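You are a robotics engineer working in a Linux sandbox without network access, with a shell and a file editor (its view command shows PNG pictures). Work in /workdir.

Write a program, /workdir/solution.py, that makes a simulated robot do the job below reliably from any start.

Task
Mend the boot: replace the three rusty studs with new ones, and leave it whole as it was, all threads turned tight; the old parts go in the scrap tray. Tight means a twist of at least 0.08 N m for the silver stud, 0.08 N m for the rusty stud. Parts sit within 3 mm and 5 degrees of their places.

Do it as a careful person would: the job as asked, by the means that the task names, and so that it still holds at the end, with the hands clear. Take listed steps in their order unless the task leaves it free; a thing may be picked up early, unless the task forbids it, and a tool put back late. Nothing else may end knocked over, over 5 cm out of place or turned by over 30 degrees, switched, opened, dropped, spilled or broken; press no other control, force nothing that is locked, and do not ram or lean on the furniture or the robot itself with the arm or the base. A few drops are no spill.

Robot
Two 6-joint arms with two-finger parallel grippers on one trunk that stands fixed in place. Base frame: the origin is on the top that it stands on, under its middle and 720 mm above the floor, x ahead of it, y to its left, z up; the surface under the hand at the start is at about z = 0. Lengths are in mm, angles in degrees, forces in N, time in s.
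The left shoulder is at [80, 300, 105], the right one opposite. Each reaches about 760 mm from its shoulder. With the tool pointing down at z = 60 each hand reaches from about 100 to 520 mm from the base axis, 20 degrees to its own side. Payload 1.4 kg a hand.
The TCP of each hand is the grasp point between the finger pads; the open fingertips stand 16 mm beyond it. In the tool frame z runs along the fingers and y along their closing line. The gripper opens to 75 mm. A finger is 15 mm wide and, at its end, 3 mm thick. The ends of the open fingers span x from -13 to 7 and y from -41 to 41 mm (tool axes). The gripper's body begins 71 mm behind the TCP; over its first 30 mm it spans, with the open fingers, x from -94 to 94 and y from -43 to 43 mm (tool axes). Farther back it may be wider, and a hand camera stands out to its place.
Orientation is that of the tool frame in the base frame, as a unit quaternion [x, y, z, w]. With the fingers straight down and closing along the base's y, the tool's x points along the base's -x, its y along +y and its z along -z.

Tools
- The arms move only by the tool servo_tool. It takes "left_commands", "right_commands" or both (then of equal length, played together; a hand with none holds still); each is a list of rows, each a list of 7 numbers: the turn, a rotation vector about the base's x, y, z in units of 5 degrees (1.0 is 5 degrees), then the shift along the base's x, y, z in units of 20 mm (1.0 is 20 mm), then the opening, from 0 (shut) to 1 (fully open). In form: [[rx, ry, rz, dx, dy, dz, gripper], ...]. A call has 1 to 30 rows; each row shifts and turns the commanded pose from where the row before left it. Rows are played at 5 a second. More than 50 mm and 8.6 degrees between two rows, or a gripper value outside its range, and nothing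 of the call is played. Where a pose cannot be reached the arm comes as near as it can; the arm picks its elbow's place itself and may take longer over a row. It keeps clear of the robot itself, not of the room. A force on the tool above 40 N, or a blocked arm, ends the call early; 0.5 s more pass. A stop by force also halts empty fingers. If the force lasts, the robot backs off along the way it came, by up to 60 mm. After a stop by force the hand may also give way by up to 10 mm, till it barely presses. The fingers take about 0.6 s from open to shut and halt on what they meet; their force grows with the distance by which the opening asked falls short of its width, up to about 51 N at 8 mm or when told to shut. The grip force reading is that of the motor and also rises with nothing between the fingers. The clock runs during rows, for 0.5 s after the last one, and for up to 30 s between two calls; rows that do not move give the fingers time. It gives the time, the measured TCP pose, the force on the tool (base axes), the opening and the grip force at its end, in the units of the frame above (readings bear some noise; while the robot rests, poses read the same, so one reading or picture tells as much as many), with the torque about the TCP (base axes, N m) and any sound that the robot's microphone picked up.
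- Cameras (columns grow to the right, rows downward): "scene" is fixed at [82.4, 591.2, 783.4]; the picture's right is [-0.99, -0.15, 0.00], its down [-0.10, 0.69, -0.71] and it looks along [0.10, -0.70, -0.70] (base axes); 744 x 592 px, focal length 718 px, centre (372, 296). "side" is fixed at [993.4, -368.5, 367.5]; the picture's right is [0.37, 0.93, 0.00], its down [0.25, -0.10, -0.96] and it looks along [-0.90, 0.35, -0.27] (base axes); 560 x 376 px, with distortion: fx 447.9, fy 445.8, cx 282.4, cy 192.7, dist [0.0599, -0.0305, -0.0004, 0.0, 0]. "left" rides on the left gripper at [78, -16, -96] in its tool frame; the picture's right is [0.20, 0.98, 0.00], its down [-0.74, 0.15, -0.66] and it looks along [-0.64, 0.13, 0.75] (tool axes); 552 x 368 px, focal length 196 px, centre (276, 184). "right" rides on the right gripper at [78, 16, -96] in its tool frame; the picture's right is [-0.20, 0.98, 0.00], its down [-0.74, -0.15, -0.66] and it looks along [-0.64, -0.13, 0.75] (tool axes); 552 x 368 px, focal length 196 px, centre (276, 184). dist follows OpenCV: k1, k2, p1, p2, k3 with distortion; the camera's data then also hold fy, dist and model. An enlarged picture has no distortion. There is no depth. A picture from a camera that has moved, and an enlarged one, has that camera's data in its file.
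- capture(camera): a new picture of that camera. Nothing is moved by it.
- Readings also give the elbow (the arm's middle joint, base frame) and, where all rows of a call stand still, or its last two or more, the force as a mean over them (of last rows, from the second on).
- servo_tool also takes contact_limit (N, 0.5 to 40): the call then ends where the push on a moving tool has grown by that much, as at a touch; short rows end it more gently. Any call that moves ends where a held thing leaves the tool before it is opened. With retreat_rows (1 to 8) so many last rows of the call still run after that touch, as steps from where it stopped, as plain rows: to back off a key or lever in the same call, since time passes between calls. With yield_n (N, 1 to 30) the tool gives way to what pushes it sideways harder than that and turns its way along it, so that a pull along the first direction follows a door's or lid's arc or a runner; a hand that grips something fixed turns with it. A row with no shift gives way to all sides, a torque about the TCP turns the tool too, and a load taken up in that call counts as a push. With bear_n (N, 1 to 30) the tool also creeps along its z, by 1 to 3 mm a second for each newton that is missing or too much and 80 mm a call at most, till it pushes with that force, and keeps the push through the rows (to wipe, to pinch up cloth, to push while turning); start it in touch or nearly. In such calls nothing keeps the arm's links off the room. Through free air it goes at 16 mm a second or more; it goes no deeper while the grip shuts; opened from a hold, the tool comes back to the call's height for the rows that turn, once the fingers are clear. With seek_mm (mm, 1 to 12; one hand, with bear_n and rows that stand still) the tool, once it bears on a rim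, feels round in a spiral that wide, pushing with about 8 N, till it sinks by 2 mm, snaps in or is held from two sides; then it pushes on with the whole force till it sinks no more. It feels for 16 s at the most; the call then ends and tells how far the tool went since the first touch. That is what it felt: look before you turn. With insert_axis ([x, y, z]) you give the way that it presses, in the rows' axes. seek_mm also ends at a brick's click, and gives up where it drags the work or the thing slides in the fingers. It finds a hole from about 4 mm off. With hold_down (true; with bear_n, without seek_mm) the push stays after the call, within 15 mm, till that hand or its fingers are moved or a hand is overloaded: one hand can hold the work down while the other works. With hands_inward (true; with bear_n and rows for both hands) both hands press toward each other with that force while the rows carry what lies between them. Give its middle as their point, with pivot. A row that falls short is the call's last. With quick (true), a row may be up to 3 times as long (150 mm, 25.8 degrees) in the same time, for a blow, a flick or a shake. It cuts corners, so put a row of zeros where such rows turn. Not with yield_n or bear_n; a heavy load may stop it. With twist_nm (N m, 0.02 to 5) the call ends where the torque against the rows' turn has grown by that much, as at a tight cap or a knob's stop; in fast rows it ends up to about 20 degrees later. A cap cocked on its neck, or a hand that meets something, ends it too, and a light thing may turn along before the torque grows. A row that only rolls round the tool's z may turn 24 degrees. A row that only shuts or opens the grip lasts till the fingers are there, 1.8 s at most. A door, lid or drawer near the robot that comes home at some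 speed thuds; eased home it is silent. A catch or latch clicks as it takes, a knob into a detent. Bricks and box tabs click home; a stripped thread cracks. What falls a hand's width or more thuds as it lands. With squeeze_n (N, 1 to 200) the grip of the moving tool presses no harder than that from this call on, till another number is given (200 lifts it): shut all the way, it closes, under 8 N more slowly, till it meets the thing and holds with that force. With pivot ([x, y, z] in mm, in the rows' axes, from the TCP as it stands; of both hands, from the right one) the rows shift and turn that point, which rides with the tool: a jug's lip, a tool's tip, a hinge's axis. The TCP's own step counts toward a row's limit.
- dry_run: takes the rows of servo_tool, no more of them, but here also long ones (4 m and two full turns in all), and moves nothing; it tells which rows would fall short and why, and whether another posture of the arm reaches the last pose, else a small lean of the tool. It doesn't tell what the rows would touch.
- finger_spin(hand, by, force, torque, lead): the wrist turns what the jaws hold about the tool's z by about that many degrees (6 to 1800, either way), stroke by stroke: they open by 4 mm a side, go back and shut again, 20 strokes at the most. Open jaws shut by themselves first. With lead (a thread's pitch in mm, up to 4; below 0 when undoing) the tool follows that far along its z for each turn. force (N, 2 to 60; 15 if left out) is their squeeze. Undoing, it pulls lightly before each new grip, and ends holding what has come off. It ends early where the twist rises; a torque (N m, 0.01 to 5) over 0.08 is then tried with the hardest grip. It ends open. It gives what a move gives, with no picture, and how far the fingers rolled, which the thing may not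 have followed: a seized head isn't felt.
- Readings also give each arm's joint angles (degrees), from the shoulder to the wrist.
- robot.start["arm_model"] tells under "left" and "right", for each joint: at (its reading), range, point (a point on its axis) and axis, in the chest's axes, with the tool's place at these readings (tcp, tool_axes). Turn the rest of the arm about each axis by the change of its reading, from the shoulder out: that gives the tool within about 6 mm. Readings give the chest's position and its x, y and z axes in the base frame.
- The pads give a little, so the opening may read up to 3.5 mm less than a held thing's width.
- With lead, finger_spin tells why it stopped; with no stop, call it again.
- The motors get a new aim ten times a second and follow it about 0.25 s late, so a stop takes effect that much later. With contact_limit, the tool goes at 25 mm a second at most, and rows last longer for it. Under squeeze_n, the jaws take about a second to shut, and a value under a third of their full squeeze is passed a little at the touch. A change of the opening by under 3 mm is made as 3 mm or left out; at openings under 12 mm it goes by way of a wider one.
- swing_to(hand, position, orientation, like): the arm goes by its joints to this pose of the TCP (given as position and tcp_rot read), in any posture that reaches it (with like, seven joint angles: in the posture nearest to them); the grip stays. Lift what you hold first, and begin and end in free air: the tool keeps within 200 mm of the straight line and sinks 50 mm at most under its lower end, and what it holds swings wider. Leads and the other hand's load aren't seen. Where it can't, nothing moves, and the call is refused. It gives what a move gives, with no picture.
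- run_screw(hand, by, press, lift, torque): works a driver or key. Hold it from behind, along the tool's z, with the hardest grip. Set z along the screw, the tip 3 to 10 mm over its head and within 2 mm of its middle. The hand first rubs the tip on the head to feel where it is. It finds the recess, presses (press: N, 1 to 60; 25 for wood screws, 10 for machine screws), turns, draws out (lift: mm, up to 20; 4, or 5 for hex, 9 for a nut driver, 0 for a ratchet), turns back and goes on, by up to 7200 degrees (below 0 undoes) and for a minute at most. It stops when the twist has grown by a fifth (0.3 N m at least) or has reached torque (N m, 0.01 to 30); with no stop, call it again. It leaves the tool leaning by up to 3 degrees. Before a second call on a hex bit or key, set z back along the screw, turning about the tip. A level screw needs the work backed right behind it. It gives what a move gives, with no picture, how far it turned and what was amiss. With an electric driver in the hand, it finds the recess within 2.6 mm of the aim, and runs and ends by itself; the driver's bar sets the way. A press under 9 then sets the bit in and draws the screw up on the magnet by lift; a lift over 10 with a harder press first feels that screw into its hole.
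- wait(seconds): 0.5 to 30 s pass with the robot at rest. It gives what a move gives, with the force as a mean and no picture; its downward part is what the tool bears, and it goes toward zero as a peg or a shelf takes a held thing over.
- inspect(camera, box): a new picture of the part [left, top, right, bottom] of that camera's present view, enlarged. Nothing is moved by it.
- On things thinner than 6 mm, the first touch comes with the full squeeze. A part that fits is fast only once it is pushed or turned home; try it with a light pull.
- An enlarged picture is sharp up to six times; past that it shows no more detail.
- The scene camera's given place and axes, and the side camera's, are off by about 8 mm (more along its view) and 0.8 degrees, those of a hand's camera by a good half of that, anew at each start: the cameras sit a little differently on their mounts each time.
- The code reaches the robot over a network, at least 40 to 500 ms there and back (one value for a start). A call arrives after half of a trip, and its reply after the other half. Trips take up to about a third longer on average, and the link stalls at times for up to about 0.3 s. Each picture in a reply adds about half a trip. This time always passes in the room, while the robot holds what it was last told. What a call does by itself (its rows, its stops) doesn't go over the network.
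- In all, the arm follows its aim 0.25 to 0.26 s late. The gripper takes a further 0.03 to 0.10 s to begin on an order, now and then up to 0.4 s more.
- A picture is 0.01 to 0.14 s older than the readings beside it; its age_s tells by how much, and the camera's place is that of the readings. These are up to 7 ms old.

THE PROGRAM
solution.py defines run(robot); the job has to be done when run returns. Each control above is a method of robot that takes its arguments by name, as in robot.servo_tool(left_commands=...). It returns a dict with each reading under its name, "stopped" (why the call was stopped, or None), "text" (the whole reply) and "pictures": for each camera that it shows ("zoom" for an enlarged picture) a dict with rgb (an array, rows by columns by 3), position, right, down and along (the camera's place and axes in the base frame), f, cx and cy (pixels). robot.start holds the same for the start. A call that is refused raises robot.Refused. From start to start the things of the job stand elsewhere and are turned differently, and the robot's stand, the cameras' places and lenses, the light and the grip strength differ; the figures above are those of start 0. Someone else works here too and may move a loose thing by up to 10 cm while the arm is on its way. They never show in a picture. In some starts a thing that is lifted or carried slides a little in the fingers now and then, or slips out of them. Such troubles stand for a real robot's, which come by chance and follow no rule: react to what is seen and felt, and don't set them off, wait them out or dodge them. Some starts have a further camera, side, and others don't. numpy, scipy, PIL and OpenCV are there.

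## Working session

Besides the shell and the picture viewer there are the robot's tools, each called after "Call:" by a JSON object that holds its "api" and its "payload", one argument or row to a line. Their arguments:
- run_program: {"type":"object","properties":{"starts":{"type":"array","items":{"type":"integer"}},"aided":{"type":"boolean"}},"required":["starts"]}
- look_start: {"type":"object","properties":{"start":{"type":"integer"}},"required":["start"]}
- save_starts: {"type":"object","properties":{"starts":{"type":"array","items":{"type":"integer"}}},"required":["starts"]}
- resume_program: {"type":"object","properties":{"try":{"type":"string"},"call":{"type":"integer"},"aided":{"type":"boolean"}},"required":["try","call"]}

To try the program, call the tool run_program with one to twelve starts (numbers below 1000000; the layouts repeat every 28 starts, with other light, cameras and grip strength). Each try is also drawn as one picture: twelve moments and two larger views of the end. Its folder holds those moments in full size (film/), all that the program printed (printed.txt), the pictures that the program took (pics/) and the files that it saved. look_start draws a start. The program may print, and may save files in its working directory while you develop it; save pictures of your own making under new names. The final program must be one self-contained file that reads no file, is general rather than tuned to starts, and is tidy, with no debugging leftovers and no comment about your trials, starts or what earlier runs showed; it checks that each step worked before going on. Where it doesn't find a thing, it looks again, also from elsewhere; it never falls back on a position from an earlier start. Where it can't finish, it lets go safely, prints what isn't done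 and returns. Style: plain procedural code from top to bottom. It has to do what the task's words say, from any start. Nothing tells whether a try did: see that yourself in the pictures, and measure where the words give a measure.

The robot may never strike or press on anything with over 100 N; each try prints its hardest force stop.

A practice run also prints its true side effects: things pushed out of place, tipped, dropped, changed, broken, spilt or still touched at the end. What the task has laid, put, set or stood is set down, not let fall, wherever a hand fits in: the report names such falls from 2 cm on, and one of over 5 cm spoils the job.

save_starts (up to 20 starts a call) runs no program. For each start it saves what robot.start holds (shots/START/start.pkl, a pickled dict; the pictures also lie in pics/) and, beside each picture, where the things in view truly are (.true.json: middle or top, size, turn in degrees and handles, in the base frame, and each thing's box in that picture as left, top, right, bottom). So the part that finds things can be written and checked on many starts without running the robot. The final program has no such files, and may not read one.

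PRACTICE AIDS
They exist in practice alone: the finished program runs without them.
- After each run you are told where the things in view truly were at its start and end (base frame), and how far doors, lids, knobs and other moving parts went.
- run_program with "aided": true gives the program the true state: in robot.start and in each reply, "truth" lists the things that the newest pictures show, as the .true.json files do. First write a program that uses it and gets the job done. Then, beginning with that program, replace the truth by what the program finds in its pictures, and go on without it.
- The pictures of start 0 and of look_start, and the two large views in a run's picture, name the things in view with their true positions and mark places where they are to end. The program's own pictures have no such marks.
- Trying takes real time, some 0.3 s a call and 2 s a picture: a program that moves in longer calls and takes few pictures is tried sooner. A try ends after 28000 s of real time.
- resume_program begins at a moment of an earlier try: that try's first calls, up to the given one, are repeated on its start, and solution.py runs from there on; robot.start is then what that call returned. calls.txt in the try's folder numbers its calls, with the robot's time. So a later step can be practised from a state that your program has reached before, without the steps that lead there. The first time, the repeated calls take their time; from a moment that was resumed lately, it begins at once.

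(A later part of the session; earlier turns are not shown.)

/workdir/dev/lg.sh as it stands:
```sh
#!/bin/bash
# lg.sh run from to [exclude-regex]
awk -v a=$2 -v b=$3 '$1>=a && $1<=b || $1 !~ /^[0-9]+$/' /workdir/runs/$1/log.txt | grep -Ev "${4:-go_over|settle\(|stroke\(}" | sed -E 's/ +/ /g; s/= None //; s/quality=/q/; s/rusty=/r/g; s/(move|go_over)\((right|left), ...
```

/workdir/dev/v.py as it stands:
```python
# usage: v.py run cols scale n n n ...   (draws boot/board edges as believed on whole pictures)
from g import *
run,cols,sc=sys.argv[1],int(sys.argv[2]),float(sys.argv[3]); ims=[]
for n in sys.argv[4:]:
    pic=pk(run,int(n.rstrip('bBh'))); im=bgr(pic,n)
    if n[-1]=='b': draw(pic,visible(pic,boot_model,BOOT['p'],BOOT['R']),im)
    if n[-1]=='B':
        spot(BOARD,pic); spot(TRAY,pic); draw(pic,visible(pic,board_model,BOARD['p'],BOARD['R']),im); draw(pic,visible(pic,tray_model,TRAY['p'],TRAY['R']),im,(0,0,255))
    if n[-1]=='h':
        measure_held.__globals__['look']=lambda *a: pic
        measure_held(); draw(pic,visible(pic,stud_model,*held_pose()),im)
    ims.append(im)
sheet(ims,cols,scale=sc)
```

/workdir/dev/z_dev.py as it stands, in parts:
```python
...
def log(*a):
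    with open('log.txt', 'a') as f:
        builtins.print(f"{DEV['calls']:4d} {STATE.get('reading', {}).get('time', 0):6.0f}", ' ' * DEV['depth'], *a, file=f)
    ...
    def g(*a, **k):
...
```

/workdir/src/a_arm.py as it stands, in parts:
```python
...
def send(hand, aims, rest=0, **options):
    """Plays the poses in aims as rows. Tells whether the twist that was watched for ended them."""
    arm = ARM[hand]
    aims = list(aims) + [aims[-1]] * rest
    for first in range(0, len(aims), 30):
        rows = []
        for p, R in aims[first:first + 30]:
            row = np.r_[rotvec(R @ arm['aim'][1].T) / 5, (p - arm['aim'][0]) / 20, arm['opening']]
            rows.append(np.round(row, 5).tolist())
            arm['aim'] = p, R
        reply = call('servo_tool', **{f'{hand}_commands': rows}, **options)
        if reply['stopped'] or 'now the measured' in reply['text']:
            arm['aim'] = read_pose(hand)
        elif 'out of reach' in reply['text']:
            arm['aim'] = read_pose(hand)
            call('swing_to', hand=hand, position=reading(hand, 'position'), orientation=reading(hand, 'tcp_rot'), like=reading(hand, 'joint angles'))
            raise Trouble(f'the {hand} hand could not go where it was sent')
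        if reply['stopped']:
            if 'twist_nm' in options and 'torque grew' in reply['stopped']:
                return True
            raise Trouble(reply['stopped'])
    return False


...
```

Call:
{"api": "run_program", "payload": {
  "starts": [29,30,31,36,40,45,46,51,53,33],
  "aided": true
}}

```text
start 29: the program ran to its end; ended at 1573 s after 864 calls; force stops 0; side effects: none; picture: runs/024_start29/film.png
truly, at the start (base frame, mm): football boot middle [153.0, -22.0, 57.0], turned -106.0 degrees; silver stud middle [209.0, -384.0, 9.0], turned -96.0 degrees; silver stud middle [201.0, 66.0, 120.0], turned -106.0 degrees; silver stud middle [117.0, -38.0, 120.0], turned -106.0 degrees; silver stud middle [320.0, -212.0, 9.0], turned -115.0 degrees; silver stud middle [249.0, -484.0, 9.0], turned -106.0 degrees; silver stud middle [156.0, -108.0, 120.0], turned -106.0 degrees; rusty stud middle [159.0, 78.0, 120.0], turned -106.0 degrees; rusty stud middle [175.0, -54.0, 120.0], turned -106.0 degrees; rusty stud middle [106.0, -94.0, 120.0], turned -106.0 degrees; scrap tray top [368.0, -349.0, 12.0], turned 49.0 degrees; black right sandal middle [416.0, 260.0, 40.0], turned 136.0 degrees; scrap tray middle [368.0, -349.0, 19.0], turned 49.0 degrees; stud board middle [332.0, -368.0, 9.0], turned -87.0 degrees; cotton swab middle [568.0, 389.0, 27.0], turned -74.0 degrees; cotton swab middle [565.0, 396.0, 23.0], turned -99.0 degrees
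truly, at the end (base frame, mm): football boot middle [152.0, -28.0, 57.0], turned -107.0 degrees; silver stud middle [173.0, -60.0, 120.0], turned -141.0 degrees; silver stud middle [201.0, 60.0, 120.0], turned -107.0 degrees; silver stud middle [116.0, -43.0, 120.0], turned -107.0 degrees; silver stud middle [160.0, 72.0, 120.0], turned -129.0 degrees; silver stud middle [103.0, -98.0, 120.0], turned 140.0 degrees; silver stud middle [152.0, -114.0, 120.0], turned -107.0 degrees; rusty stud middle [373.0, -339.0, 21.0], turned -54.0 degrees; rusty stud middle [342.0, -375.0, 24.0], turned 49.0 degrees; rusty stud middle [409.0, -328.0, 24.0], turned 72.0 degrees; scrap tray top [368.0, -349.0, 12.0], turned 49.0 degrees; stud board middle [332.0, -368.0, 9.0], turned -87.0 degrees; scrap tray middle [368.0, -349.0, 19.0], turned 49.0 degrees; black right sandal middle [416.0, 260.0, 40.0], turned 136.0 degrees; cream brush cup middle [310.0, -570.0, 48.0], turned -90.0 degrees; clear swab tub middle [585.0, 392.0, 35.0], turned -90.0 degrees
[864] troubles 0: The boot is mended.

start 30: the program ran to its end; ended at 1077 s after 667 calls; force stops 0; side effects: none; picture: runs/024_start30/film.png
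truly, at the start (base frame, mm): football boot middle [199.0, 50.0, 57.0], turned -98.0 degrees; silver stud middle [302.0, -332.0, 17.0], turned -89.0 degrees; silver stud middle [234.0, 144.0, 120.0], turned -98.0 degrees; silver stud middle [165.0, 30.0, 120.0], turned -98.0 degrees; silver stud middle [244.0, -159.0, 10.0], turned -19.0 degrees; silver stud middle [215.0, -288.0, 9.0], turned -132.0 degrees; silver stud middle [212.0, -35.0, 120.0], turned -98.0 degrees; rusty stud middle [192.0, 150.0, 120.0], turned -98.0 degrees; rusty stud middle [225.0, 21.0, 120.0], turned -98.0 degrees; rusty stud middle [161.0, -27.0, 120.0], turned -98.0 degrees; scrap tray top [387.0, -178.0, 12.0], turned 40.0 degrees; black right sandal middle [416.0, 360.0, 40.0], turned 136.0 degrees; pale blue toothbrush middle [415.0, 191.0, 7.0], turned 95.0 degrees; stud board middle [334.0, -263.0, 9.0], turned -87.0 degrees; scrap tray middle [387.0, -178.0, 19.0], turned 40.0 degrees; cream brush cup middle [310.0, -470.0, 48.0], turned -90.0 degrees
truly, at the end (base frame, mm): football boot middle [212.0, 37.0, 57.0], turned -98.0 degrees; silver stud middle [302.0, -332.0, 17.0], turned -89.0 degrees; silver stud middle [247.0, 131.0, 120.0], turned -98.0 degrees; silver stud middle [179.0, 17.0, 120.0], turned -98.0 degrees; silver stud middle [239.0, 8.0, 120.0], turned -14.0 degrees; silver stud middle [205.0, 137.0, 120.0], turned -173.0 degrees; silver stud middle [227.0, -47.0, 120.0], turned -98.0 degrees; rusty stud middle [414.0, -177.0, 21.0], turned 9.0 degrees; rusty stud middle [365.0, -177.0, 24.0], turned 141.0 degrees; rusty stud middle [175.0, -40.0, 126.0], turned 128.0 degrees; scrap tray top [387.0, -178.0, 12.0], turned 40.0 degrees; cream brush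 cup middle [310.0, -470.0, 48.0], turned -90.0 degrees; stud board middle [334.0, -263.0, 9.0], turned -87.0 degrees; black right sandal middle [416.0, 360.0, 40.0], turned 136.0 degrees; scrap tray middle [387.0, -178.0, 19.0], turned 40.0 degrees; sponge middle [450.0, -510.0, 16.0]
[667] troubles 5: Not done: seat 5 has no tight new stud

start 31: the program ran to its end; ended at 601 s after 377 calls; force stops 0; side effects: boot stud0 is still touched; picture: runs/024_start31/film.png
truly, at the start (base frame, mm): football boot middle [196.0, 57.0, 57.0], turned -86.0 degrees; silver stud middle [232.0, -287.0, 9.0], turned 91.0 degrees; silver stud middle [212.0, 157.0, 120.0], turned -86.0 degrees; silver stud middle [168.0, 31.0, 120.0], turned -86.0 degrees; silver stud middle [228.0, -115.0, 9.0], turned -60.0 degrees; silver stud middle [340.0, -369.0, 9.0], turned 179.0 degrees; silver stud middle [227.0, -22.0, 120.0], turned -86.0 degrees; rusty stud middle [169.0, 154.0, 120.0], turned -86.0 degrees; rusty stud middle [228.0, 35.0, 120.0], turned -86.0 degrees; rusty stud middle [175.0, -26.0, 120.0], turned -86.0 degrees; scrap tray top [430.0, -236.0, 12.0], turned -88.0 degrees; black right sandal middle [416.0, 360.0, 40.0], turned 136.0 degrees; scrap tray middle [430.0, -236.0, 19.0], turned -88.0 degrees; stud board middle [390.0, -237.0, 9.0], turned -88.0 degrees; pale blue toothbrush middle [415.0, 191.0, 7.0], turned 95.0 degrees; cream brush cup middle [310.0, -470.0, 48.0], turned -90.0 degrees
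truly, at the end (base frame, mm): football boot middle [196.0, 57.0, 57.0], turned -86.0 degrees; silver stud middle [196.0, -328.0, 172.0], turned 116.0 degrees; silver stud middle [212.0, 157.0, 120.0], turned -86.0 degrees; silver stud middle [168.0, 31.0, 120.0], turned -86.0 degrees; silver stud middle [228.0, -115.0, 9.0], turned -60.0 degrees; silver stud middle [340.0, -369.0, 9.0], turned 179.0 degrees; silver stud middle [227.0, -23.0, 120.0], turned -86.0 degrees; rusty stud middle [446.0, -231.0, 21.0], turned 146.0 degrees; rusty stud middle [433.0, -252.0, 21.0], turned -163.0 degrees; rusty stud middle [410.0, -202.0, 24.0], turned 69.0 degrees; scrap tray top [430.0, -236.0, 12.0], turned -88.0 degrees; cream brush cup middle [310.0, -470.0, 48.0], turned -90.0 degrees; black right sandal middle [416.0, 360.0, 40.0], turned 136.0 degrees; stud board middle [390.0, -237.0, 9.0], turned -88.0 degrees; scrap tray middle [430.0, -236.0, 19.0], turned -88.0 degrees; pale blue toothbrush middle [415.0, 191.0, 7.0], turned 95.0 degrees
377 on.py", line 1638, in print
    elif DEV['troubles'] > 9: raise RuntimeError('too many troubles')
                              ^^^^^^^^^^^^^^^^^^^^^^^^^^^^^^^^^^^^^^^
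RuntimeError: too many troubles

start 36: the program ran to its end; ended at 1369 s after 969 calls; force stops 0; side effects: none; picture: runs/024_start36/film.png
truly, at the start (base frame, mm): football boot middle [236.0, 24.0, 57.0], turned -44.0 degrees; silver stud middle [214.0, -301.0, 10.0], turned 153.0 degrees; silver stud middle [180.0, 108.0, 120.0], turned -44.0 degrees; silver stud middle [232.0, -14.0, 120.0], turned -44.0 degrees; silver stud middle [211.0, -349.0, 9.0], turned -140.0 degrees; silver stud middle [227.0, -389.0, 9.0], turned 34.0 degrees; silver stud middle [312.0, -14.0, 120.0], turned -44.0 degrees; rusty stud middle [150.0, 78.0, 120.0], turned -44.0 degrees; rusty stud middle [274.0, 29.0, 120.0], turned -44.0 degrees; rusty stud middle [276.0, -51.0, 120.0], turned -44.0 degrees; scrap tray top [375.0, -255.0, 12.0], turned -90.0 degrees; scrap tray middle [375.0, -255.0, 19.0], turned -90.0 degrees; black right sandal middle [416.0, 360.0, 40.0], turned 136.0 degrees; stud board middle [335.0, -255.0, 9.0], turned -90.0 degrees; pale blue toothbrush middle [415.0, 191.0, 7.0], turned 95.0 degrees; cream brush cup middle [310.0, -470.0, 48.0], turned -90.0 degrees
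truly, at the end (base frame, mm): football boot middle [233.0, 13.0, 57.0], turned -50.0 degrees; silver stud middle [266.0, -192.0, 27.0], turned -12.0 degrees; silver stud middle [187.0, 102.0, 120.0], turned -50.0 degrees; silver stud middle [225.0, -25.0, 120.0], turned -50.0 degrees; silver stud middle [272.0, 13.0, 120.0], turned -133.0 degrees; silver stud middle [154.0, 75.0, 120.0], turned -154.0 degrees; silver stud middle [305.0, -33.0, 120.0], turned -50.0 degrees; rusty stud middle [382.0, -252.0, 22.0], turned -112.0 degrees; rusty stud middle [377.0, -217.0, 21.0], turned 127.0 degrees; rusty stud middle [359.0, -296.0, 24.0], turned -172.0 degrees; scrap tray top [375.0, -254.0, 12.0], turned -90.0 degrees; cream brush cup middle [310.0, -470.0, 48.0], turned -90.0 degrees; steel dish for used swabs middle [300.0, -600.0, 9.0], turned -2.0 degrees; sponge middle [450.0, -510.0, 16.0]; nail brush middle [450.0, -650.0, 17.0], turned -20.0 degrees; black right sandal middle [416.0, 360.0, 40.0], turned 136.0 degrees
969 on.py", line 1638, in print
    elif DEV['troubles'] > 9: raise RuntimeError('too many troubles')
                              ^^^^^^^^^^^^^^^^^^^^^^^^^^^^^^^^^^^^^^^
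RuntimeError: too many troubles

start 40: the program ran to its end; ended at 1223 s after 750 calls; force stops 0; side effects: none; picture: runs/024_start40/film.png
truly, at the start (base frame, mm): football boot middle [306.0, 18.0, 57.0], turned -89.0 degrees; silver stud middle [432.0, -180.0, 10.0], turned 4.0 degrees; silver stud middle [326.0, 116.0, 120.0], turned -89.0 degrees; silver stud middle [276.0, -7.0, 120.0], turned -89.0 degrees; silver stud middle [207.0, -200.0, 9.0], turned -16.0 degrees; silver stud middle [223.0, -329.0, 9.0], turned -136.0 degrees; silver stud middle [333.0, -63.0, 120.0], turned -89.0 degrees; rusty stud middle [283.0, 116.0, 120.0], turned -89.0 degrees; rusty stud middle [336.0, -6.0, 120.0], turned -89.0 degrees; rusty stud middle [281.0, -64.0, 120.0], turned -89.0 degrees; scrap tray top [426.0, -294.0, 12.0], turned -99.0 degrees; scrap tray middle [426.0, -294.0, 19.0], turned -99.0 degrees; stud board middle [386.0, -288.0, 9.0], turned -99.0 degrees; black right sandal middle [416.0, 360.0, 40.0], turned 136.0 degrees; pale blue toothbrush middle [415.0, 191.0, 7.0], turned 95.0 degrees; cream brush cup middle [310.0, -470.0, 48.0], turned -90.0 degrees
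truly, at the end (base frame, mm): football boot middle [301.0, 37.0, 57.0], turned -87.0 degrees; silver stud middle [250.0, -218.0, 9.0], turned -117.0 degrees; silver stud middle [317.0, 137.0, 120.0], turned -86.0 degrees; silver stud middle [272.0, 11.0, 120.0], turned -87.0 degrees; silver stud middle [237.0, -288.0, 9.0], turned -29.0 degrees; silver stud middle [274.0, 135.0, 120.0], turned 95.0 degrees; silver stud middle [331.0, -43.0, 120.0], turned -87.0 degrees; rusty stud middle [446.0, -297.0, 21.0], turned -106.0 degrees; rusty stud middle [434.0, -266.0, 21.0], turned 125.0 degrees; rusty stud middle [406.0, -329.0, 24.0], turned -179.0 degrees; scrap tray top [426.0, -294.0, 12.0], turned -99.0 degrees; stud board middle [386.0, -288.0, 9.0], turned -99.0 degrees; cream brush cup middle [310.0, -470.0, 48.0], turned -90.0 degrees; scrap tray middle [426.0, -294.0, 19.0], turned -99.0 degrees; black right sandal middle [416.0, 360.0, 40.0], turned 136.0 degrees; sponge middle [450.0, -510.0, 16.0]
750 on.py", line 1638, in print
    elif DEV['troubles'] > 9: raise RuntimeError('too many troubles')
                              ^^^^^^^^^^^^^^^^^^^^^^^^^^^^^^^^^^^^^^^
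RuntimeError: too many troubles

start 45: the program ran to its end; ended at 1410 s after 971 calls; force stops 0; side effects: none; picture: runs/024_start45/film.png
truly, at the start (base frame, mm): football boot middle [130.0, -30.0, 57.0], turned -82.0 degrees; silver stud middle [200.0, -263.0, 9.0], turned -31.0 degrees; silver stud middle [138.0, 71.0, 120.0], turned -82.0 degrees; silver stud middle [104.0, -58.0, 120.0], turned -82.0 degrees; silver stud middle [358.0, -223.0, 17.0], turned -168.0 degrees; silver stud middle [239.0, -432.0, 9.0], turned -25.0 degrees; silver stud middle [167.0, -107.0, 120.0], turned -82.0 degrees; rusty stud middle [96.0, 65.0, 120.0], turned -82.0 degrees; rusty stud middle [163.0, -50.0, 120.0], turned -82.0 degrees; rusty stud middle [115.0, -114.0, 120.0], turned -82.0 degrees; scrap tray top [370.0, -338.0, 12.0], turned -107.0 degrees; black right sandal middle [416.0, 310.0, 40.0], turned 136.0 degrees; scrap tray middle [370.0, -338.0, 19.0], turned -107.0 degrees; stud board middle [335.0, -305.0, 9.0], turned -90.0 degrees; pale blue toothbrush middle [415.0, 141.0, 7.0], turned 95.0 degrees; black sandal sole middle [573.0, -287.0, 15.0], turned -75.0 degrees
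truly, at the end (base frame, mm): football boot middle [127.0, -27.0, 57.0], turned -80.0 degrees; silver stud middle [200.0, -263.0, 9.0], turned -31.0 degrees; silver stud middle [132.0, 74.0, 120.0], turned -80.0 degrees; silver stud middle [102.0, -56.0, 120.0], turned -80.0 degrees; silver stud middle [161.0, -46.0, 120.0], turned -125.0 degrees; silver stud middle [89.0, 67.0, 120.0], turned -106.0 degrees; silver stud middle [166.0, -103.0, 120.0], turned -80.0 degrees; rusty stud middle [381.0, -346.0, 21.0], turned 14.0 degrees; rusty stud middle [388.0, -299.0, 24.0], turned 53.0 degrees; rusty stud middle [343.0, -368.0, 24.0], turned 113.0 degrees; scrap tray top [370.0, -338.0, 12.0], turned -107.0 degrees; stud board middle [335.0, -305.0, 9.0], turned -90.0 degrees; scrap tray middle [370.0, -338.0, 19.0], turned -107.0 degrees; cream brush cup middle [310.0, -520.0, 48.0], turned -90.0 degrees; black right sandal middle [416.0, 310.0, 40.0], turned 136.0 degrees; sponge middle [450.0, -560.0, 16.0]
truly, parts that move: steel pump dish slides from 0 (shut) to 6 (open) mm: -0 at the start, -0 to -0 on the way, -0 at the end
[971] troubles 9: Not done: seat 5 has no tight new stud

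start 46: the program ran to its end; ended at 2031 s after 1163 calls; force stops 0; side effects: none; picture: runs/024_start46/film.png
truly, at the start (base frame, mm): football boot middle [134.0, 44.0, 57.0], turned -94.0 degrees; silver stud middle [371.0, -158.0, 9.0], turned 105.0 degrees; silver stud middle [163.0, 141.0, 120.0], turned -94.0 degrees; silver stud middle [103.0, 22.0, 120.0], turned -94.0 degrees; silver stud middle [223.0, -154.0, 9.0], turned 134.0 degrees; silver stud middle [210.0, -192.0, 9.0], turned -47.0 degrees; silver stud middle [155.0, -39.0, 120.0], turned -94.0 degrees; rusty stud middle [120.0, 144.0, 120.0], turned -94.0 degrees; rusty stud middle [163.0, 17.0, 120.0], turned -94.0 degrees; rusty stud middle [103.0, -36.0, 120.0], turned -94.0 degrees; scrap tray top [356.0, -320.0, 12.0], turned 11.0 degrees; scrap tray middle [356.0, -320.0, 19.0], turned 11.0 degrees; black right sandal middle [416.0, 360.0, 40.0], turned 136.0 degrees; stud board middle [327.0, -274.0, 9.0], turned -95.0 degrees; pale blue toothbrush middle [415.0, 191.0, 7.0], turned 95.0 degrees; cream brush cup middle [310.0, -470.0, 48.0], turned -90.0 degrees
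truly, at the end (base frame, mm): football boot middle [134.0, 44.0, 57.0], turned -94.0 degrees; silver stud middle [120.0, 144.0, 120.0], turned -28.0 degrees; silver stud middle [162.0, 141.0, 120.0], turned -94.0 degrees; silver stud middle [102.0, 22.0, 120.0], turned -94.0 degrees; silver stud middle [102.0, -35.0, 120.0], turned 112.0 degrees; silver stud middle [162.0, 17.0, 120.0], turned -115.0 degrees; silver stud middle [154.0, -39.0, 120.0], turned -94.0 degrees; rusty stud middle [378.0, -317.0, 21.0], turned 77.0 degrees; rusty stud middle [339.0, -305.0, 24.0], turned 116.0 degrees; rusty stud middle [325.0, -348.0, 24.0], turned 117.0 degrees; scrap tray top [356.0, -320.0, 12.0], turned 11.0 degrees; scrap tray middle [356.0, -320.0, 19.0], turned 11.0 degrees; stud board middle [327.0, -274.0, 9.0], turned -95.0 degrees; cream brush cup middle [310.0, -470.0, 48.0], turned -90.0 degrees; black right sandal middle [416.0, 360.0, 40.0], turned 136.0 degrees; sponge middle [450.0, -510.0, 16.0]
truly, parts that move: steel pump dish slides from 0 (shut) to 6 (open) mm: -0 at the start, -0 to -0 on the way, -0 at the end
[1163] troubles 4: The boot is mended.

start 51: the program ran to its end; ended at 1063 s after 634 calls; force stops 0; side effects: boot stud0 is still touched; picture: runs/024_start51/film.png
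truly, at the start (base frame, mm): football boot middle [176.0, 22.0, 57.0], turned -67.0 degrees; silver stud middle [209.0, -191.0, 9.0], turned 103.0 degrees; silver stud middle [157.0, 121.0, 120.0], turned -67.0 degrees; silver stud middle [158.0, -13.0, 120.0], turned -67.0 degrees; silver stud middle [254.0, -410.0, 9.0], turned -10.0 degrees; silver stud middle [383.0, -113.0, 9.0], turned 15.0 degrees; silver stud middle [233.0, -43.0, 120.0], turned -67.0 degrees; rusty stud middle [117.0, 103.0, 120.0], turned -67.0 degrees; rusty stud middle [213.0, 11.0, 120.0], turned -67.0 degrees; rusty stud middle [185.0, -63.0, 120.0], turned -67.0 degrees; scrap tray top [372.0, -271.0, 12.0], turned -91.0 degrees; scrap tray middle [372.0, -271.0, 19.0], turned -91.0 degrees; black right sandal middle [416.0, 360.0, 40.0], turned 136.0 degrees; stud board middle [332.0, -270.0, 9.0], turned -91.0 degrees; pale blue toothbrush middle [415.0, 191.0, 7.0], turned 95.0 degrees; cream brush cup middle [310.0, -470.0, 48.0], turned -90.0 degrees
truly, at the end (base frame, mm): football boot middle [177.0, 21.0, 57.0], turned -67.0 degrees; silver stud middle [214.0, -323.0, 168.0], turned 93.0 degrees; silver stud middle [158.0, 120.0, 120.0], turned -67.0 degrees; silver stud middle [159.0, -13.0, 120.0], turned -67.0 degrees; silver stud middle [214.0, 11.0, 120.0], turned -55.0 degrees; silver stud middle [118.0, 103.0, 120.0], turned -81.0 degrees; silver stud middle [233.0, -43.0, 120.0], turned -67.0 degrees; rusty stud middle [381.0, -268.0, 21.0], turned -62.0 degrees; rusty stud middle [357.0, -231.0, 24.0], turned 65.0 degrees; rusty stud middle [355.0, -312.0, 24.0], turned 65.0 degrees; scrap tray top [371.0, -271.0, 12.0], turned -91.0 degrees; stud board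 middle [331.0, -270.0, 9.0], turned -91.0 degrees; cream brush cup middle [310.0, -470.0, 48.0], turned -90.0 degrees; scrap tray middle [371.0, -271.0, 19.0], turned -91.0 degrees; black right sandal middle [416.0, 360.0, 40.0], turned 136.0 degrees; pale blue toothbrush middle [415.0, 191.0, 7.0], turned 95.0 degrees
truly, parts that move: steel pump dish slides from 0 (shut) to 6 (open) mm: -0 at the start, -0 to -0 on the way, -0 at the end
634 on.py", line 1638, in print
    elif DEV['troubles'] > 9: raise RuntimeError('too many troubles')
                              ^^^^^^^^^^^^^^^^^^^^^^^^^^^^^^^^^^^^^^^
RuntimeError: too many troubles

start 53: the program ran to its end; ended at 1181 s after 752 calls; force stops 0; side effects: none; picture: runs/024_start53/film.png
truly, at the start (base frame, mm): football boot middle [165.0, -56.0, 57.0], turned -94.0 degrees; silver stud middle [281.0, -339.0, 9.0], turned -25.0 degrees; silver stud middle [194.0, 41.0, 120.0], turned -94.0 degrees; silver stud middle [134.0, -78.0, 120.0], turned -94.0 degrees; silver stud middle [207.0, -410.0, 9.0], turned -58.0 degrees; silver stud middle [280.0, -586.0, 9.0], turned -162.0 degrees; silver stud middle [185.0, -139.0, 120.0], turned -94.0 degrees; rusty stud middle [151.0, 44.0, 120.0], turned -94.0 degrees; rusty stud middle [193.0, -83.0, 120.0], turned -94.0 degrees; rusty stud middle [133.0, -135.0, 120.0], turned -94.0 degrees; scrap tray top [375.0, -455.0, 12.0], turned -90.0 degrees; white wipe middle [475.0, -191.0, 30.0], its own corners [[470.0, -113.0, 26.0], [408.0, -255.0, 2.0], [522.0, -279.0, 0.0], [494.0, -119.0, 24.0]], 58% lying open; black right sandal middle [416.0, 160.0, 40.0], turned 136.0 degrees; cotton swab middle [565.0, 296.0, 23.0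], turned -99.0 degrees; cotton swab middle [568.0, 289.0, 27.0], turned -74.0 degrees; scrap tray middle [375.0, -455.0, 19.0], turned -90.0 degrees
truly, at the end (base frame, mm): football boot middle [165.0, -55.0, 57.0], turned -94.0 degrees; silver stud middle [164.0, -384.0, 9.0], turned -46.0 degrees; silver stud middle [194.0, 42.0, 120.0], turned -94.0 degrees; silver stud middle [133.0, -77.0, 120.0], turned -94.0 degrees; silver stud middle [151.0, 45.0, 120.0], turned -138.0 degrees; silver stud middle [193.0, -81.0, 120.0], turned 168.0 degrees; silver stud middle [185.0, -138.0, 120.0], turned -94.0 degrees; rusty stud middle [395.0, -458.0, 21.0], turned 127.0 degrees; rusty stud middle [362.0, -419.0, 24.0], turned 33.0 degrees; rusty stud middle [352.0, -486.0, 21.0], turned 16.0 degrees; scrap tray top [375.0, -455.0, 12.0], turned -90.0 degrees; stud board middle [335.0, -455.0, 9.0], turned -90.0 degrees; scrap tray middle [375.0, -455.0, 19.0], turned -90.0 degrees; black right sandal middle [416.0, 160.0, 40.0], turned 136.0 degrees; clear measuring cup middle [401.0, 513.0, -155.0], turned -90.0 degrees; cotton swab middle [565.0, 296.0, 23.0], turned -99.0 degrees
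752 on.py", line 1638, in print
    elif DEV['troubles'] > 9: raise RuntimeError('too many troubles')
                              ^^^^^^^^^^^^^^^^^^^^^^^^^^^^^^^^^^^^^^^
RuntimeError: too many troubles

start 33: the program ran to its end; ended at 1308 s after 782 calls; force stops 0; side effects: none; picture: runs/024_start33/film.png
truly, at the start (base frame, mm): football boot middle [149.0, 56.0, 57.0], turned -75.0 degrees; silver stud middle [346.0, -349.0, 17.0], turned 37.0 degrees; silver stud middle [143.0, 157.0, 120.0], turned -75.0 degrees; silver stud middle [126.0, 24.0, 120.0], turned -75.0 degrees; silver stud middle [204.0, -345.0, 9.0], turned 59.0 degrees; silver stud middle [229.0, -139.0, 9.0], turned 2.0 degrees; silver stud middle [195.0, -16.0, 120.0], turned -75.0 degrees; rusty stud middle [102.0, 145.0, 120.0], turned -75.0 degrees; rusty stud middle [184.0, 40.0, 120.0], turned -75.0 degrees; rusty stud middle [145.0, -30.0, 120.0], turned -75.0 degrees; scrap tray top [431.0, -185.0, 12.0], turned 117.0 degrees; black right sandal middle [416.0, 360.0, 40.0], turned 136.0 degrees; stud board middle [398.0, -254.0, 9.0], turned -86.0 degrees; pale blue toothbrush middle [415.0, 191.0, 7.0], turned 95.0 degrees; scrap tray middle [431.0, -185.0, 19.0], turned 117.0 degrees; cream brush cup middle [310.0, -470.0, 48.0], turned -90.0 degrees
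truly, at the end (base frame, mm): football boot middle [149.0, 56.0, 57.0], turned -75.0 degrees; silver stud middle [346.0, -349.0, 17.0], turned 37.0 degrees; silver stud middle [144.0, 157.0, 120.0], turned -75.0 degrees; silver stud middle [126.0, 25.0, 120.0], turned -75.0 degrees; silver stud middle [103.0, 146.0, 120.0], turned -139.0 degrees; silver stud middle [184.0, 40.0, 120.0], turned -145.0 degrees; silver stud middle [194.0, -16.0, 120.0], turned -75.0 degrees; rusty stud middle [452.0, -190.0, 21.0], turned -46.0 degrees; rusty stud middle [409.0, -177.0, 24.0], turned 136.0 degrees; rusty stud middle [440.0, -138.0, 24.0], turned 77.0 degrees; scrap tray top [431.0, -185.0, 12.0], turned 117.0 degrees; cream brush cup middle [310.0, -470.0, 48.0], turned -90.0 degrees; stud board middle [398.0, -253.0, 9.0], turned -86.0 degrees; black right sandal middle [416.0, 360.0, 40.0], turned 136.0 degrees; scrap tray middle [431.0, -185.0, 19.0], turned 117.0 degrees; sponge middle [450.0, -510.0, 16.0]
truly, parts that move: steel pump dish slides from 0 (shut) to 6 (open) mm: -0 at the start, -0 to -0 on the way, -0 at the end
[782] troubles 8: Not done: seat 5 has no tight new stud
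```

```bash
cd /workdir; cat > dev/tr.sh <<'EOF'
#!/bin/bash
# tr.sh RUN : the troubles of each start
for d in /workdir/runs/$1_start*; do echo "== ${d##*start} $(tail -n1 $d/log.txt | sed -E 's/ +/ /g')"; grep -E "PRINT|STOP|SOUND|ODD|REFUSED" $d/log.txt | grep -v "torque grew" | sed -E 's/ +/ /g; s/PRINT //; s/^ ?([0-9]+) [0-9]+/\1/' | cut -c1-${W:-120} | awk '{n=$1; k=$0; sub(/^[0-9]+/,"",k); if(k==p){s=s" "n} else {if(s)print "   also"s; print; s=""}; p=k} END{if(s)print "   also"s}'; done
EOF
chmod +x dev/tr.sh; W=200 dev/tr.sh 024
```

```text
== 29  864 1573 END real 2290 cpu 52
864 The boot is mended.
== 30  667 1077 END real 1663 cpu 49
303 STOP stopped in row 12 (right hand): the held thing left the tool; the commanded pose is now the measured one
303 take_out: stopped in row 12 (right hand): the held thing left the tool; the commanded pose is now the measured one
318 STOP stopped in row 12 (right hand): the held thing left the tool; the commanded pose is now the measured one
318 take_out: stopped in row 12 (right hand): the held thing left the tool; the commanded pose is now the measured one
333 STOP stopped in row 12 (right hand): the held thing left the tool; the commanded pose is now the measured one
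333 take_out: stopped in row 12 (right hand): the held thing left the tool; the commanded pose is now the measured one
347 STOP stopped in row 12 (right hand): the held thing left the tool; the commanded pose is now the measured one
347 take_out: stopped in row 12 (right hand): the held thing left the tool; the commanded pose is now the measured one
360 STOP stopped in row 12 (right hand): the held thing left the tool; the commanded pose is now the measured one
360 take_out: stopped in row 12 (right hand): the held thing left the tool; the commanded pose is now the measured one
667 Not done: seat 5 has no tight new stud
== 31  377 600 END real 936 cpu 46
350 put_in: a place is out of reach
   also 353 356 359 362 365 368 371
374 free_hand: a place is out of reach
   also 377
== 33  782 1308 END real 1941 cpu 143
687 put_in: a stud is not where it was seen
   also 698 710 723 737 753 766 779
782 Not done: seat 5 has no tight new stud
== 36  969 1368 END real 2099 cpu 150
111 take_out: the old stud did not come out
617 put_in: the fingers met something beside a stud
681 put_in: the stud in the fingers is not seen clearly
855 put_in: the fingers met something beside a stud
   also 879 905
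917 put_in: a stud is not where it was seen
943 put_in: the fingers met something beside a stud
954 put_in: a stud is not where it was seen
   also 969
== 40  750 1223 END real 1892 cpu 140
520 put_in: the fingers missed the stud
   also 539
600 put_in: a place is out of reach
643 put_in: the fingers met something beside a stud
655 put_in: a stud is not where it was seen
679 put_in: the fingers met something beside a stud
695 put_in: a place is out of reach
710 put_in: a stud is not where it was seen
734 put_in: the fingers met something beside a stud
750 put_in: a place is out of reach
== 45  971 1410 END real 2202 cpu 129
733 put_in: a place is out of reach
887 put_in: a stud is not where it was seen
   also 896
910 put_in: a place is out of reach
921 put_in: a stud is not where it was seen
   also 934
946 put_in: a place is out of reach
957 put_in: a stud is not where it was seen
   also 968
971 Not done: seat 5 has no tight new stud
== 46 1163 2031 END real 2911 cpu 125
484 STOP stopped in row 11 (right hand): the held thing left the tool; the commanded pose is now the measured one
484 SOUND ['heard: thud']
484 put_in: stopped in row 11 (right hand): the held thing left the tool; the commanded pose is now the measured one
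808 put_in: a stud is not where it was seen
   also 821 836
1163 The boot is mended.
== 51  634 1062 END real 1590 cpu 68
607 put_in: a place is out of reach
   also 610 613 616 619 622 625 628
631 free_hand: a place is out of reach
   also 634
== 53  752 1181 END real 1778 cpu 122
316 STOP stopped in row 2 (right hand): the held thing left the tool; the commanded pose is now the measured one
316 put_in: stopped in row 2 (right hand): the held thing left the tool; the commanded pose is now the measured one
349 put_in: a place is out of reach
368 put_in: the fingers met something beside a stud
515 put_in: a place is out of reach
538 put_in: the fingers met something beside a stud
550 put_in: a place is out of reach
569 put_in: the fingers met something beside a stud
581 put_in: a place is out of reach
   also 740 752
```

```bash
cd /workdir && cat > dev/l.sh <<'EOF'
#!/bin/bash
# l.sh RUN from to [exclude]  (compact)
W=400 /workdir/dev/lg.sh $1 $2 $3 "${4:-settle\(|stroke\(|roll\(|refind|spot\(|cups}" | sed -E 's/^ ?([0-9]+) [0-9]+/\1/; s/ g[0-9.]+ $//; s/ Tz[^ ]+//; s/, /,/g; s/-0([],])/0\1/g; s/\.0([],])/\1/g; s/> (pick_up|set_down)\(.*/> \1/' | cut -c1-${W:-200}
EOF
chmod +x dev/l.sh; dev/l.sh 024_start31 330 353; echo; dev/l.sh 024_start53 336 368
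```

```text
330 < view_tray = ([436.1,-249.8,21],[450.1,-229.8,21],[414.1,-201.8,21]) 
330 > put_in(0)
330 > find_loose(False,3)
331 go_over([200,-300,181],<y0 z[0,0,-1]>) -> r [201.5,-300.2,182.6] <y-0 z[0.25,0,-0.97]> F[1.3,0.9,1.5] w27.0
333 lying_stud = {p=[236.1,-286.4,8.7] R=<y1 z[1,0.01,0.01]> q0.54 high=0.17 rFalse} TRUE silver [232,-287,9] yaw91.0 tilt90 z[-4,21] 
333 < find_loose = {p=[236.1,-286.4,8.7] R=<y1 z[1,0.01,0.01]> q0.54 high=0.17 rFalse} 
333 > pick_up
334 go_over([216.2,-288,181],<y4 z[0,0,-1]>) -> r [213.6,-286.9,181.3] <y5 z[0.19,0.02,-0.98]> F[-0.2,0,-1.1] w27.0
336 lying_stud = {p=[235.9,-285.6,8.8] R=<y1 z[1,0.01,0.01]> q0.58 high=0.22 rFalse} TRUE silver [232,-287,9] yaw91.0 tilt90 z[-4,21] 
336 plan_grip = ([239.4,-285.6,20.6],<y1 z[-0.21,0,-0.98]>,31) 
338 go_over([239.4,-285.6,60.6],<y1 z[-0.21,0,-0.98]>) -> r [237.5,-284.8,61.7] <y1 z[-0.21,0,-0.98]> F[0.1,0.4,1.5] w31.1
339 lying_stud = {p=[231.2,-285.9,8.6] R=<y1 z[1,0.02,0.01]> q0.53 high=0.07 rFalse} TRUE silver [232,-287,9] yaw91.0 tilt90 z[-4,21] 
339 plan_grip = ([234.7,-285.9,20.5],<y1 z[-0.21,0,-0.98]>,31) 
340 move([234.7,-285.9,40.5],<y1 z[-0.21,0,-0.98]>) -> r [234.5,-286,40.1] <y1 z[-0.21,0,-0.98]> F[0.3,0.1,0.5] w31.1
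341 lying_stud = {p=[230.9,-286.2,8.5] R=<y1 z[1,0.01,0.01]> q0.54 high=0.02 rFalse} TRUE silver [232,-287,9] yaw91.0 tilt90 z[-4,21] 
341 plan_grip = ([234.4,-286.2,20.4],<y1 z[-0.21,0,-0.98]>,31) 
343 move([234.4,-286.2,34.4],<y1 z[-0.21,0,-0.98]>) -> r [234,-286.6,34] <y0 z[-0.21,0,-0.98]> F[1,0.6,1] w31.1
344 move([234.4,-286.2,20.4],<y1 z[-0.21,0,-0.98]>) -> r [234.3,-286.2,20.4] <y1 z[-0.21,0,-0.98]> F[-0.2,-0.1,0.4] w31.1
345 shut(right,25) = 18.40 -> r [233.2,-286.7,19.9] <y1 z[-0.21,0,-0.98]> F[-0.5,0.4,2.2] w18.4
346 move([233.2,-286.7,43.9],<y1 z[-0.21,0,-0.98]>) -> r [235.4,-286.3,42.4] <y0 z[-0.2,0,-0.98]> F[0.2,-0.1,-1.9] w18.4
347 measure_held() ([-0.2,0,11.6],<y0 z[-0.98,0,-0.22]>) world ([233.2,-286.3,31],<y0 z[1,0,0.01]>)TRUE silver [234,-288,31] yaw91.0 tilt90 z[18,44] 
347 plan_standing(0) 
347 > lay_down()
348 go_over([197.9,-324.3,181],<y-10 z[0,0,-1]>) -> r [199,-324.4,181.5] <y-10 z[0.23,-0.05,-0.97]> F[0.8,0.9,0.7] w18.4
350 measure_held() = pic ([0.1,0.1,11.9],<y0 z[-0.98,0,-0.21]>) world ([201.7,-324.9,169.9],<y-10 z[0.89,-0.15,0.43]>)TRUE silver [198,-327,172] yaw116.0 tilt64 z[155,189] 
350 plan_laying(list18,([230.7,-124.7,13],[106.2,-544.7,13],[251.7,-625.7,13],[407.7,-63.2,13],[104.7,-511.7,13],[250.2,-555.2,13],[323.7,-352.7,13],[284.7,-339.2,13])) = ([187.4,-344.2,20.5],<y76 z[-
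350 PRINT put_in: a place is out of reach
350 > put_in(0)
350 plan_standing(0) 
350 > lay_down()
351 go_over([197.9,-324.3,181],<y-10 z[0,0,-1]>) -> r [196.7,-325.9,180.9] <y-10 z[0.22,-0.04,-0.98]> F[0.8,0.8,-1.2] w18.4
353 measure_held() = pic ([-0.3,0,12.5],<y1 z[-0.98,-0.01,-0.21]>) world ([199.7,-326.5,168.8],<y-11 z[0.89,-0.17,0.42]>)TRUE silver [195,-329,171] yaw115.0 tilt65 z[154,188] 
353 plan_laying(list19,([231.2,-120,13],[252.2,-624,13],[106.7,-544.5,13],[103.7,-513,13],[409.7,-60,13],[250.7,-550.5,13],[328.7,-549,13],[280.7,-456,13])) = ([164.4,-385.3,21.1],<y57 z[-0.09,-0.13,-
353 PRINT put_in: a place is out of reach
353 > put_in(0)
353 plan_standing(0) 
353 > lay_down()
 File "solution.py",line 1579,in attempt
 step(*arguments)
 ~~~~^^^^^^^^^^^^
 File "solution.py",line 1588,in free_hand
 lay_down()
 ~~~~~~~~^^
 File "solution.py",line 1704,in g
 try: r = f(*a,**k)
 ~^^^^^^^^^
 File "solution.py",line 1400,in lay_down
 travel('right',p + 35 * UP,R)
 ~~~~~~^^^^^^^^^^^^^^^^^^^^^^^^^
 File "solution.py",line 860,in travel
 go_over(hand,p,R)
 ~~~~~~~^^^^^^^^^^^^
 File "solution.py",line 1704,in g
 try: r = f(*a,**k)
 ~^^^^^^^^^
 File "solution.py",line 866,in go_over
 rise,above = raised(hand,joints(hand)),raised(hand,goal)
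 ~~~~~~^^^^^^^^^^^^
 File "solution.py",line 852,in raised
 return q if lowest(hand,q) > CLEAR_HEIGHT else leaning(hand,p + UP * (CLEAR_HEIGHT - lowest(hand,q)),R)
 ~~~~~~~^^^^^^^^^^^^^^^^^^^^^^^^^^^^^^^^^^^^^^^^^^^^^^^^^^^^
 File "solution.py",line 149,in leaning
 raise Trouble('a place is out of reach')
<run_path>.Trouble: a place is out of reach

During handling of the above exception,another exception occurred:

Traceback (most recent call last):
 File "solution.py",line 1733,in run
 try: main(robot)
 ~~~~^^^^^^^
 File "solution.py",line 1622,in run
 undone = mend()
 File "solution.py",line 1609,in mend
 if attempt(free_hand):
 ~~~~~~~^^^^^^^^^^^
 File "solution.py",line 1582,in attempt
 print(f'{step.__name__}: {trouble}')
 ~~~~~^^^^^^^^^^^^^^^^^^^^^^^^^^^^^^^
 File "solution.py",line 1638,in print
 elif DEV['troubles'] > 9: raise RuntimeError('too many troubles')
 ^^^^^^^^^^^^^^^^^^^^^^^^^^^^^^^^^^^^^^^
RuntimeError: too many troubles


336 measure_held() = pic ([-1.4,0,9.3],<y-180 z[1,0,0.03]>) world ([186.7,-349.1,31.1],<y-117 z[-0.45,-0.89,-0.04]>)TRUE silver [188,-346,33] yaw-27.0 tilt90 z[20,45] 
336 plan_standing(0) 
336 > lay_down()
337 go_over([197.9,-324.3,181],<y-10 z[0,0,-1]>) -> r [196.3,-324.9,180] <y-10 z[0.19,-0.05,-0.98]> F[-0.5,0.6,-1.2] w18.6
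339 measure_held() = pic ([-1.4,0,9.2],<y-180 z[1,0,0.04]>) world ([199.4,-325.6,171.2],<y-191 z[-0.96,0.17,-0.23]>)TRUE silver [195,-322,173] yaw-118.0 tilt100 z[158,187] 
339 plan_laying(list15,([277.4,-572.8,13],[409.4,-254.8,13],[214.4,-409.3,13],[199.4,-413.8,13],[226.4,-355.3,13])) = ([163,-387.1,18],<y44 z[-0.06,-0.06,-1]>) 
340 go_over([163,-387.1,53],<y44 z[-0.06,-0.06,-1]>) -> r [162.6,-386.2,53.1] <y44 z[-0.07,-0.05,-1]> F[-1,1.4,-0.1] w18.3
340 > set_down
341 move([163,-387.1,26],<y44 z[-0.06,-0.06,-1]>) -> r [162.7,-387.4,25.3] <y44 z[-0.07,-0.05,-1]> F[0.2,-0.4,0.9] w18.3
342 move([163,-387.1,21],<y44 z[-0.06,-0.06,-1]>) -> r [163,-387.1,20.3] <y44 z[-0.06,-0.06,-1]> F[0.9,-0.1,0] w18.3
343 move([163,-387.1,17.5],<y44 z[-0.06,-0.06,-1]>) -> r [162.3,-387,18.3] <y44 z[-0.06,-0.06,-1]> F[0,-0.9,4.9] w18.3
344 move([163,-387.1,14],<y44 z[-0.06,-0.06,-1]>) -> r [162.4,-387.2,18.1] <y44 z[-0.06,-0.06,-1]> F[-1,0.7,8.9] w18.3
345 move([162.4,-387.2,17.1],<y44 z[-0.06,-0.06,-1]>) -> r [162.4,-386.9,18.4] <y44 z[-0.06,-0.06,-1]> F[0.2,-1.4,0.3] w18.3
347 move([162.2,-386.9,44.2],<y44 z[-0.06,-0.06,-1]>) -> r [162.7,-386.6,44.2] <y44 z[-0.05,-0.07,-1]> F[-0.5,-0.4,-0.9] w29.3
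347 < set_down = ([162.9,-386.5,9.1],<y-136 z[-0.72,-0.69,0.05]>) 
348 lying_stud = {p=[162.6,-387.5,9.1] R=<y-136 z[-0.72,-0.69,-0.04]> q0.66 high=0.42 rFalse} TRUE silver [164,-384,9] yaw-46.0 tilt90 z[-4,21] 
348 < lay_down = {p=[162.6,-387.5,9.1] R=<y-136 z[-0.72,-0.69,-0.04]> rFalse laid=True q0.66 high=0.42 drift=[0,0,0.4]} 
348 > pick_up
348 plan_grip = ([155.9,-394,17.5],<y-136 z[0.49,0.48,-0.73]>,31.00) 
349 PRINT put_in: a place is out of reach
349 > put_in(0)
349 > find_loose(False,3)
350 go_over([200,-300,181],<y0 z[0,0,-1]>) -> r [199.1,-300.3,181] <y0 z[0.2,-0.01,-0.98]> F[-0.3,-0.6,-1.3] w29.3
352 lying_stud = {p=[170.6,-385.9,5.4] R=<y44 z[0.72,0.69,0]> q0.43 high=-3.07 rFalse} TRUE silver [164,-384,9] yaw-46.0 tilt90 z[-4,21] 
353 lying_stud = {p=[282.5,-586.3,10.9] R=<y-252 z[-0.31,0.95,0]> q0.67 high=2.38 rFalse} TRUE silver [280,-586,9] yaw-162.0 tilt90 z[0,17] 
353 < find_loose = {p=[282.5,-586.3,10.9] R=<y-252 z[-0.31,0.95,0]> q0.67 high=2.38 rFalse} 
353 > pick_up
354 go_over([270.3,-570.5,181],<y-52 z[0,0,-1]>) -> r [270.6,-567.2,181.4] <y-52 z[0.09,-0.12,-0.99]> F[-1.8,3.2,-1.7] w29.3
356 lying_stud = {p=[283.2,-593,10.6] R=<y-251 z[-0.33,0.94,-0.05]> q0.58 high=1.91 rFalse} TRUE silver [280,-586,9] yaw-162.0 tilt90 z[0,17] 
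356 plan_grip = ([282.1,-589.7,22.3],<y-71 z[0.07,-0.2,-0.98]>,31) 
358 go_over([282.1,-589.7,62.3],<y-71 z[0.07,-0.2,-0.98]>) -> r [286.7,-591.5,64.5] <y-71 z[0.08,-0.2,-0.98]> F[-1.1,1.7,0.5] w29.3
359 lying_stud = {p=[280.7,-592.5,8.5] R=<y-252 z[-0.3,0.95,-0.05]> q0.58 high=-0.23 rFalse} TRUE silver [280,-586,9] yaw-162.0 tilt90 z[0,17] 
359 plan_grip = ([279.6,-589.2,20.2],<y-73 z[0.06,-0.2,-0.98]>,31) 
360 move([279.6,-589.2,40.2],<y-73 z[0.06,-0.2,-0.98]>) -> r [279.6,-587,37.5] <y-73 z[0.06,-0.19,-0.98]> F[0.7,-0.4,1.1] w29.3
361 lying_stud = {p=[278,-593.3,7.6] R=<y-253 z[-0.29,0.96,-0.05]> q0.65 high=-1.15 rFalse} TRUE silver [280,-586,9] yaw-162.0 tilt90 z[0,17] 
361 plan_grip = ([277,-590,19.3],<y-73 z[0.06,-0.2,-0.98]>,31) 
363 move([277,-590,33.3],<y-73 z[0.06,-0.2,-0.98]>) -> r [279.1,-592.3,35.1] <y-73 z[0.06,-0.21,-0.98]> F[0.8,0.6,4.8] w29.3
367 move([277,-590,19.3],<y-73 z[0.06,-0.2,-0.98]>) -> r [281.7,-598.9,31.6] <y-73 z[0.08,-0.25,-0.97]> F[0.6,1.1,9.2] w29.6
368 move([277,-590,17.3],<y-73 z[0.06,-0.2,-0.98]>) -> r [281.7,-598.3,30.9] <y-73 z[0.09,-0.25,-0.96]> F[0.7,-0.2,9.2] w29.6
368 PRINT put_in: the fingers met something beside a stud
368 > put_in(0)
368 > find_loose(False,3)
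 File "solution.py",line 1579,in attempt
 step(*arguments)
 ~~~~^^^^^^^^^^^^
 File "solution.py",line 1704,in g
 try: r = f(*a,**k)
 ~^^^^^^^^^
 File "solution.py",line 1562,in put_in
 pick_up(find_loose(False,STATE['seats'].count('empty')))
 ~~~~~~~^^^^^^^^^^^^^^^^^^^^^^^^^^^^^^^^^^^^^^^^^^^^^^^^^^
 File "solution.py",line 1704,in g
 try: r = f(*a,**k)
 ~^^^^^^^^^
 File "solution.py",line 1303,in pick_up
 travel('right',p + UP * height,R)
 ~~~~~~^^^^^^^^^^^^^^^^^^^^^^^^^^^^^
 File "solution.py",line 860,in travel
 go_over(hand,p,R)
 ~~~~~~~^^^^^^^^^^^^
 File "solution.py",line 1704,in g
 try: r = f(*a,**k)
 ~^^^^^^^^^
 File "solution.py",line 866,in go_over
 rise,above = raised(hand,joints(hand)),raised(hand,goal)
 ~~~~~~^^^^^^^^^^^^
 File "solution.py",line 852,in raised
 return q if lowest(hand,q) > CLEAR_HEIGHT else leaning(hand,p + UP * (CLEAR_HEIGHT - lowest(hand,q)),R)
 ~~~~~~~^^^^^^^^^^^^^^^^^^^^^^^^^^^^^^^^^^^^^^^^^^^^^^^^^^^^
 File "solution.py",line 149,in leaning
 raise Trouble('a place is out of reach')
<run_path>.Trouble: a place is out of reach

During handling of the above exception,another exception occurred:

Traceback (most recent call last):
 File "solution.py",line 1733,in run
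 try: main(robot)
 ~~~~^^^^^^^
 File "solution.py",line 1622,in run
 undone = mend()
 File "solution.py",line 1610,in mend
 attempt(put_in,k,tries=8)
 ~~~~~~~^^^^^^^^^^^^^^^^^^^^
 File "solution.py",line 1582,in attempt
 print(f'{step.__name__}: {trouble}')
 ~~~~~^^^^^^^^^^^^^^^^^^^^^^^^^^^^^^^
 File "solution.py",line 1638,in print
 elif DEV['troubles'] > 9: raise RuntimeError('too many troubles')
 ^^^^^^^^^^^^^^^^^^^^^^^^^^^^^^^^^^^^^^^
RuntimeError: too many troubles
```

```bash
cd /workdir && sed -i 's/ || \$1 !~ \/^\[0-9\]+\$\///' dev/lg.sh && cat dev/lg.sh | tail -1 | cut -c1-80; grep -h "cups" runs/024_start53/log.txt | head -3;  for s in 29 30 31 33 36 40 45 46 51 53; do echo $s $(grep "cups" runs/024_start$s/log.txt | tail -1); done; python3 dev/v.py 024_start53 3 1.0 351 355 357 2>&1 | tail -1; ls runs/024_start53/pk | sed -n '/035[0-9]/p' | tr '\n' ' '
```

```text
awk -v a=$2 -v b=$3 '$1>=a && $1<=b' /workdir/runs/$1/log.txt | grep -Ev "${4:-g
29 700 1280 cups ([342.9,-562.5,88.2])
30 519 838 cups ([300.7,-470.5,100.1])
31 335 552 cups ([315.1,-466.4,96.7])
33 778 1298 cups ([299.6,-470.0,96.3])
36 956 1348 cups ([327.1,-460.5,94.8])
40 748 1218 cups ([301.7,-479.4,96.2])
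45 967 1401 cups ([531.9,59.5,111.2], [314.1,-528.0,96.2])
46 838 1510 cups ([311.3,-465.4,94.4])
51 586 1002 cups ([292.3,-471.1,94.1])
53
FileNotFoundError: [Errno 2] No such file or directory: '/workdir/runs/024_start53/pk/0357.pkl'
0351.pkl 0352.pkl 0353.pkl 0355.pkl 0356.pkl 0359.pkl 
```

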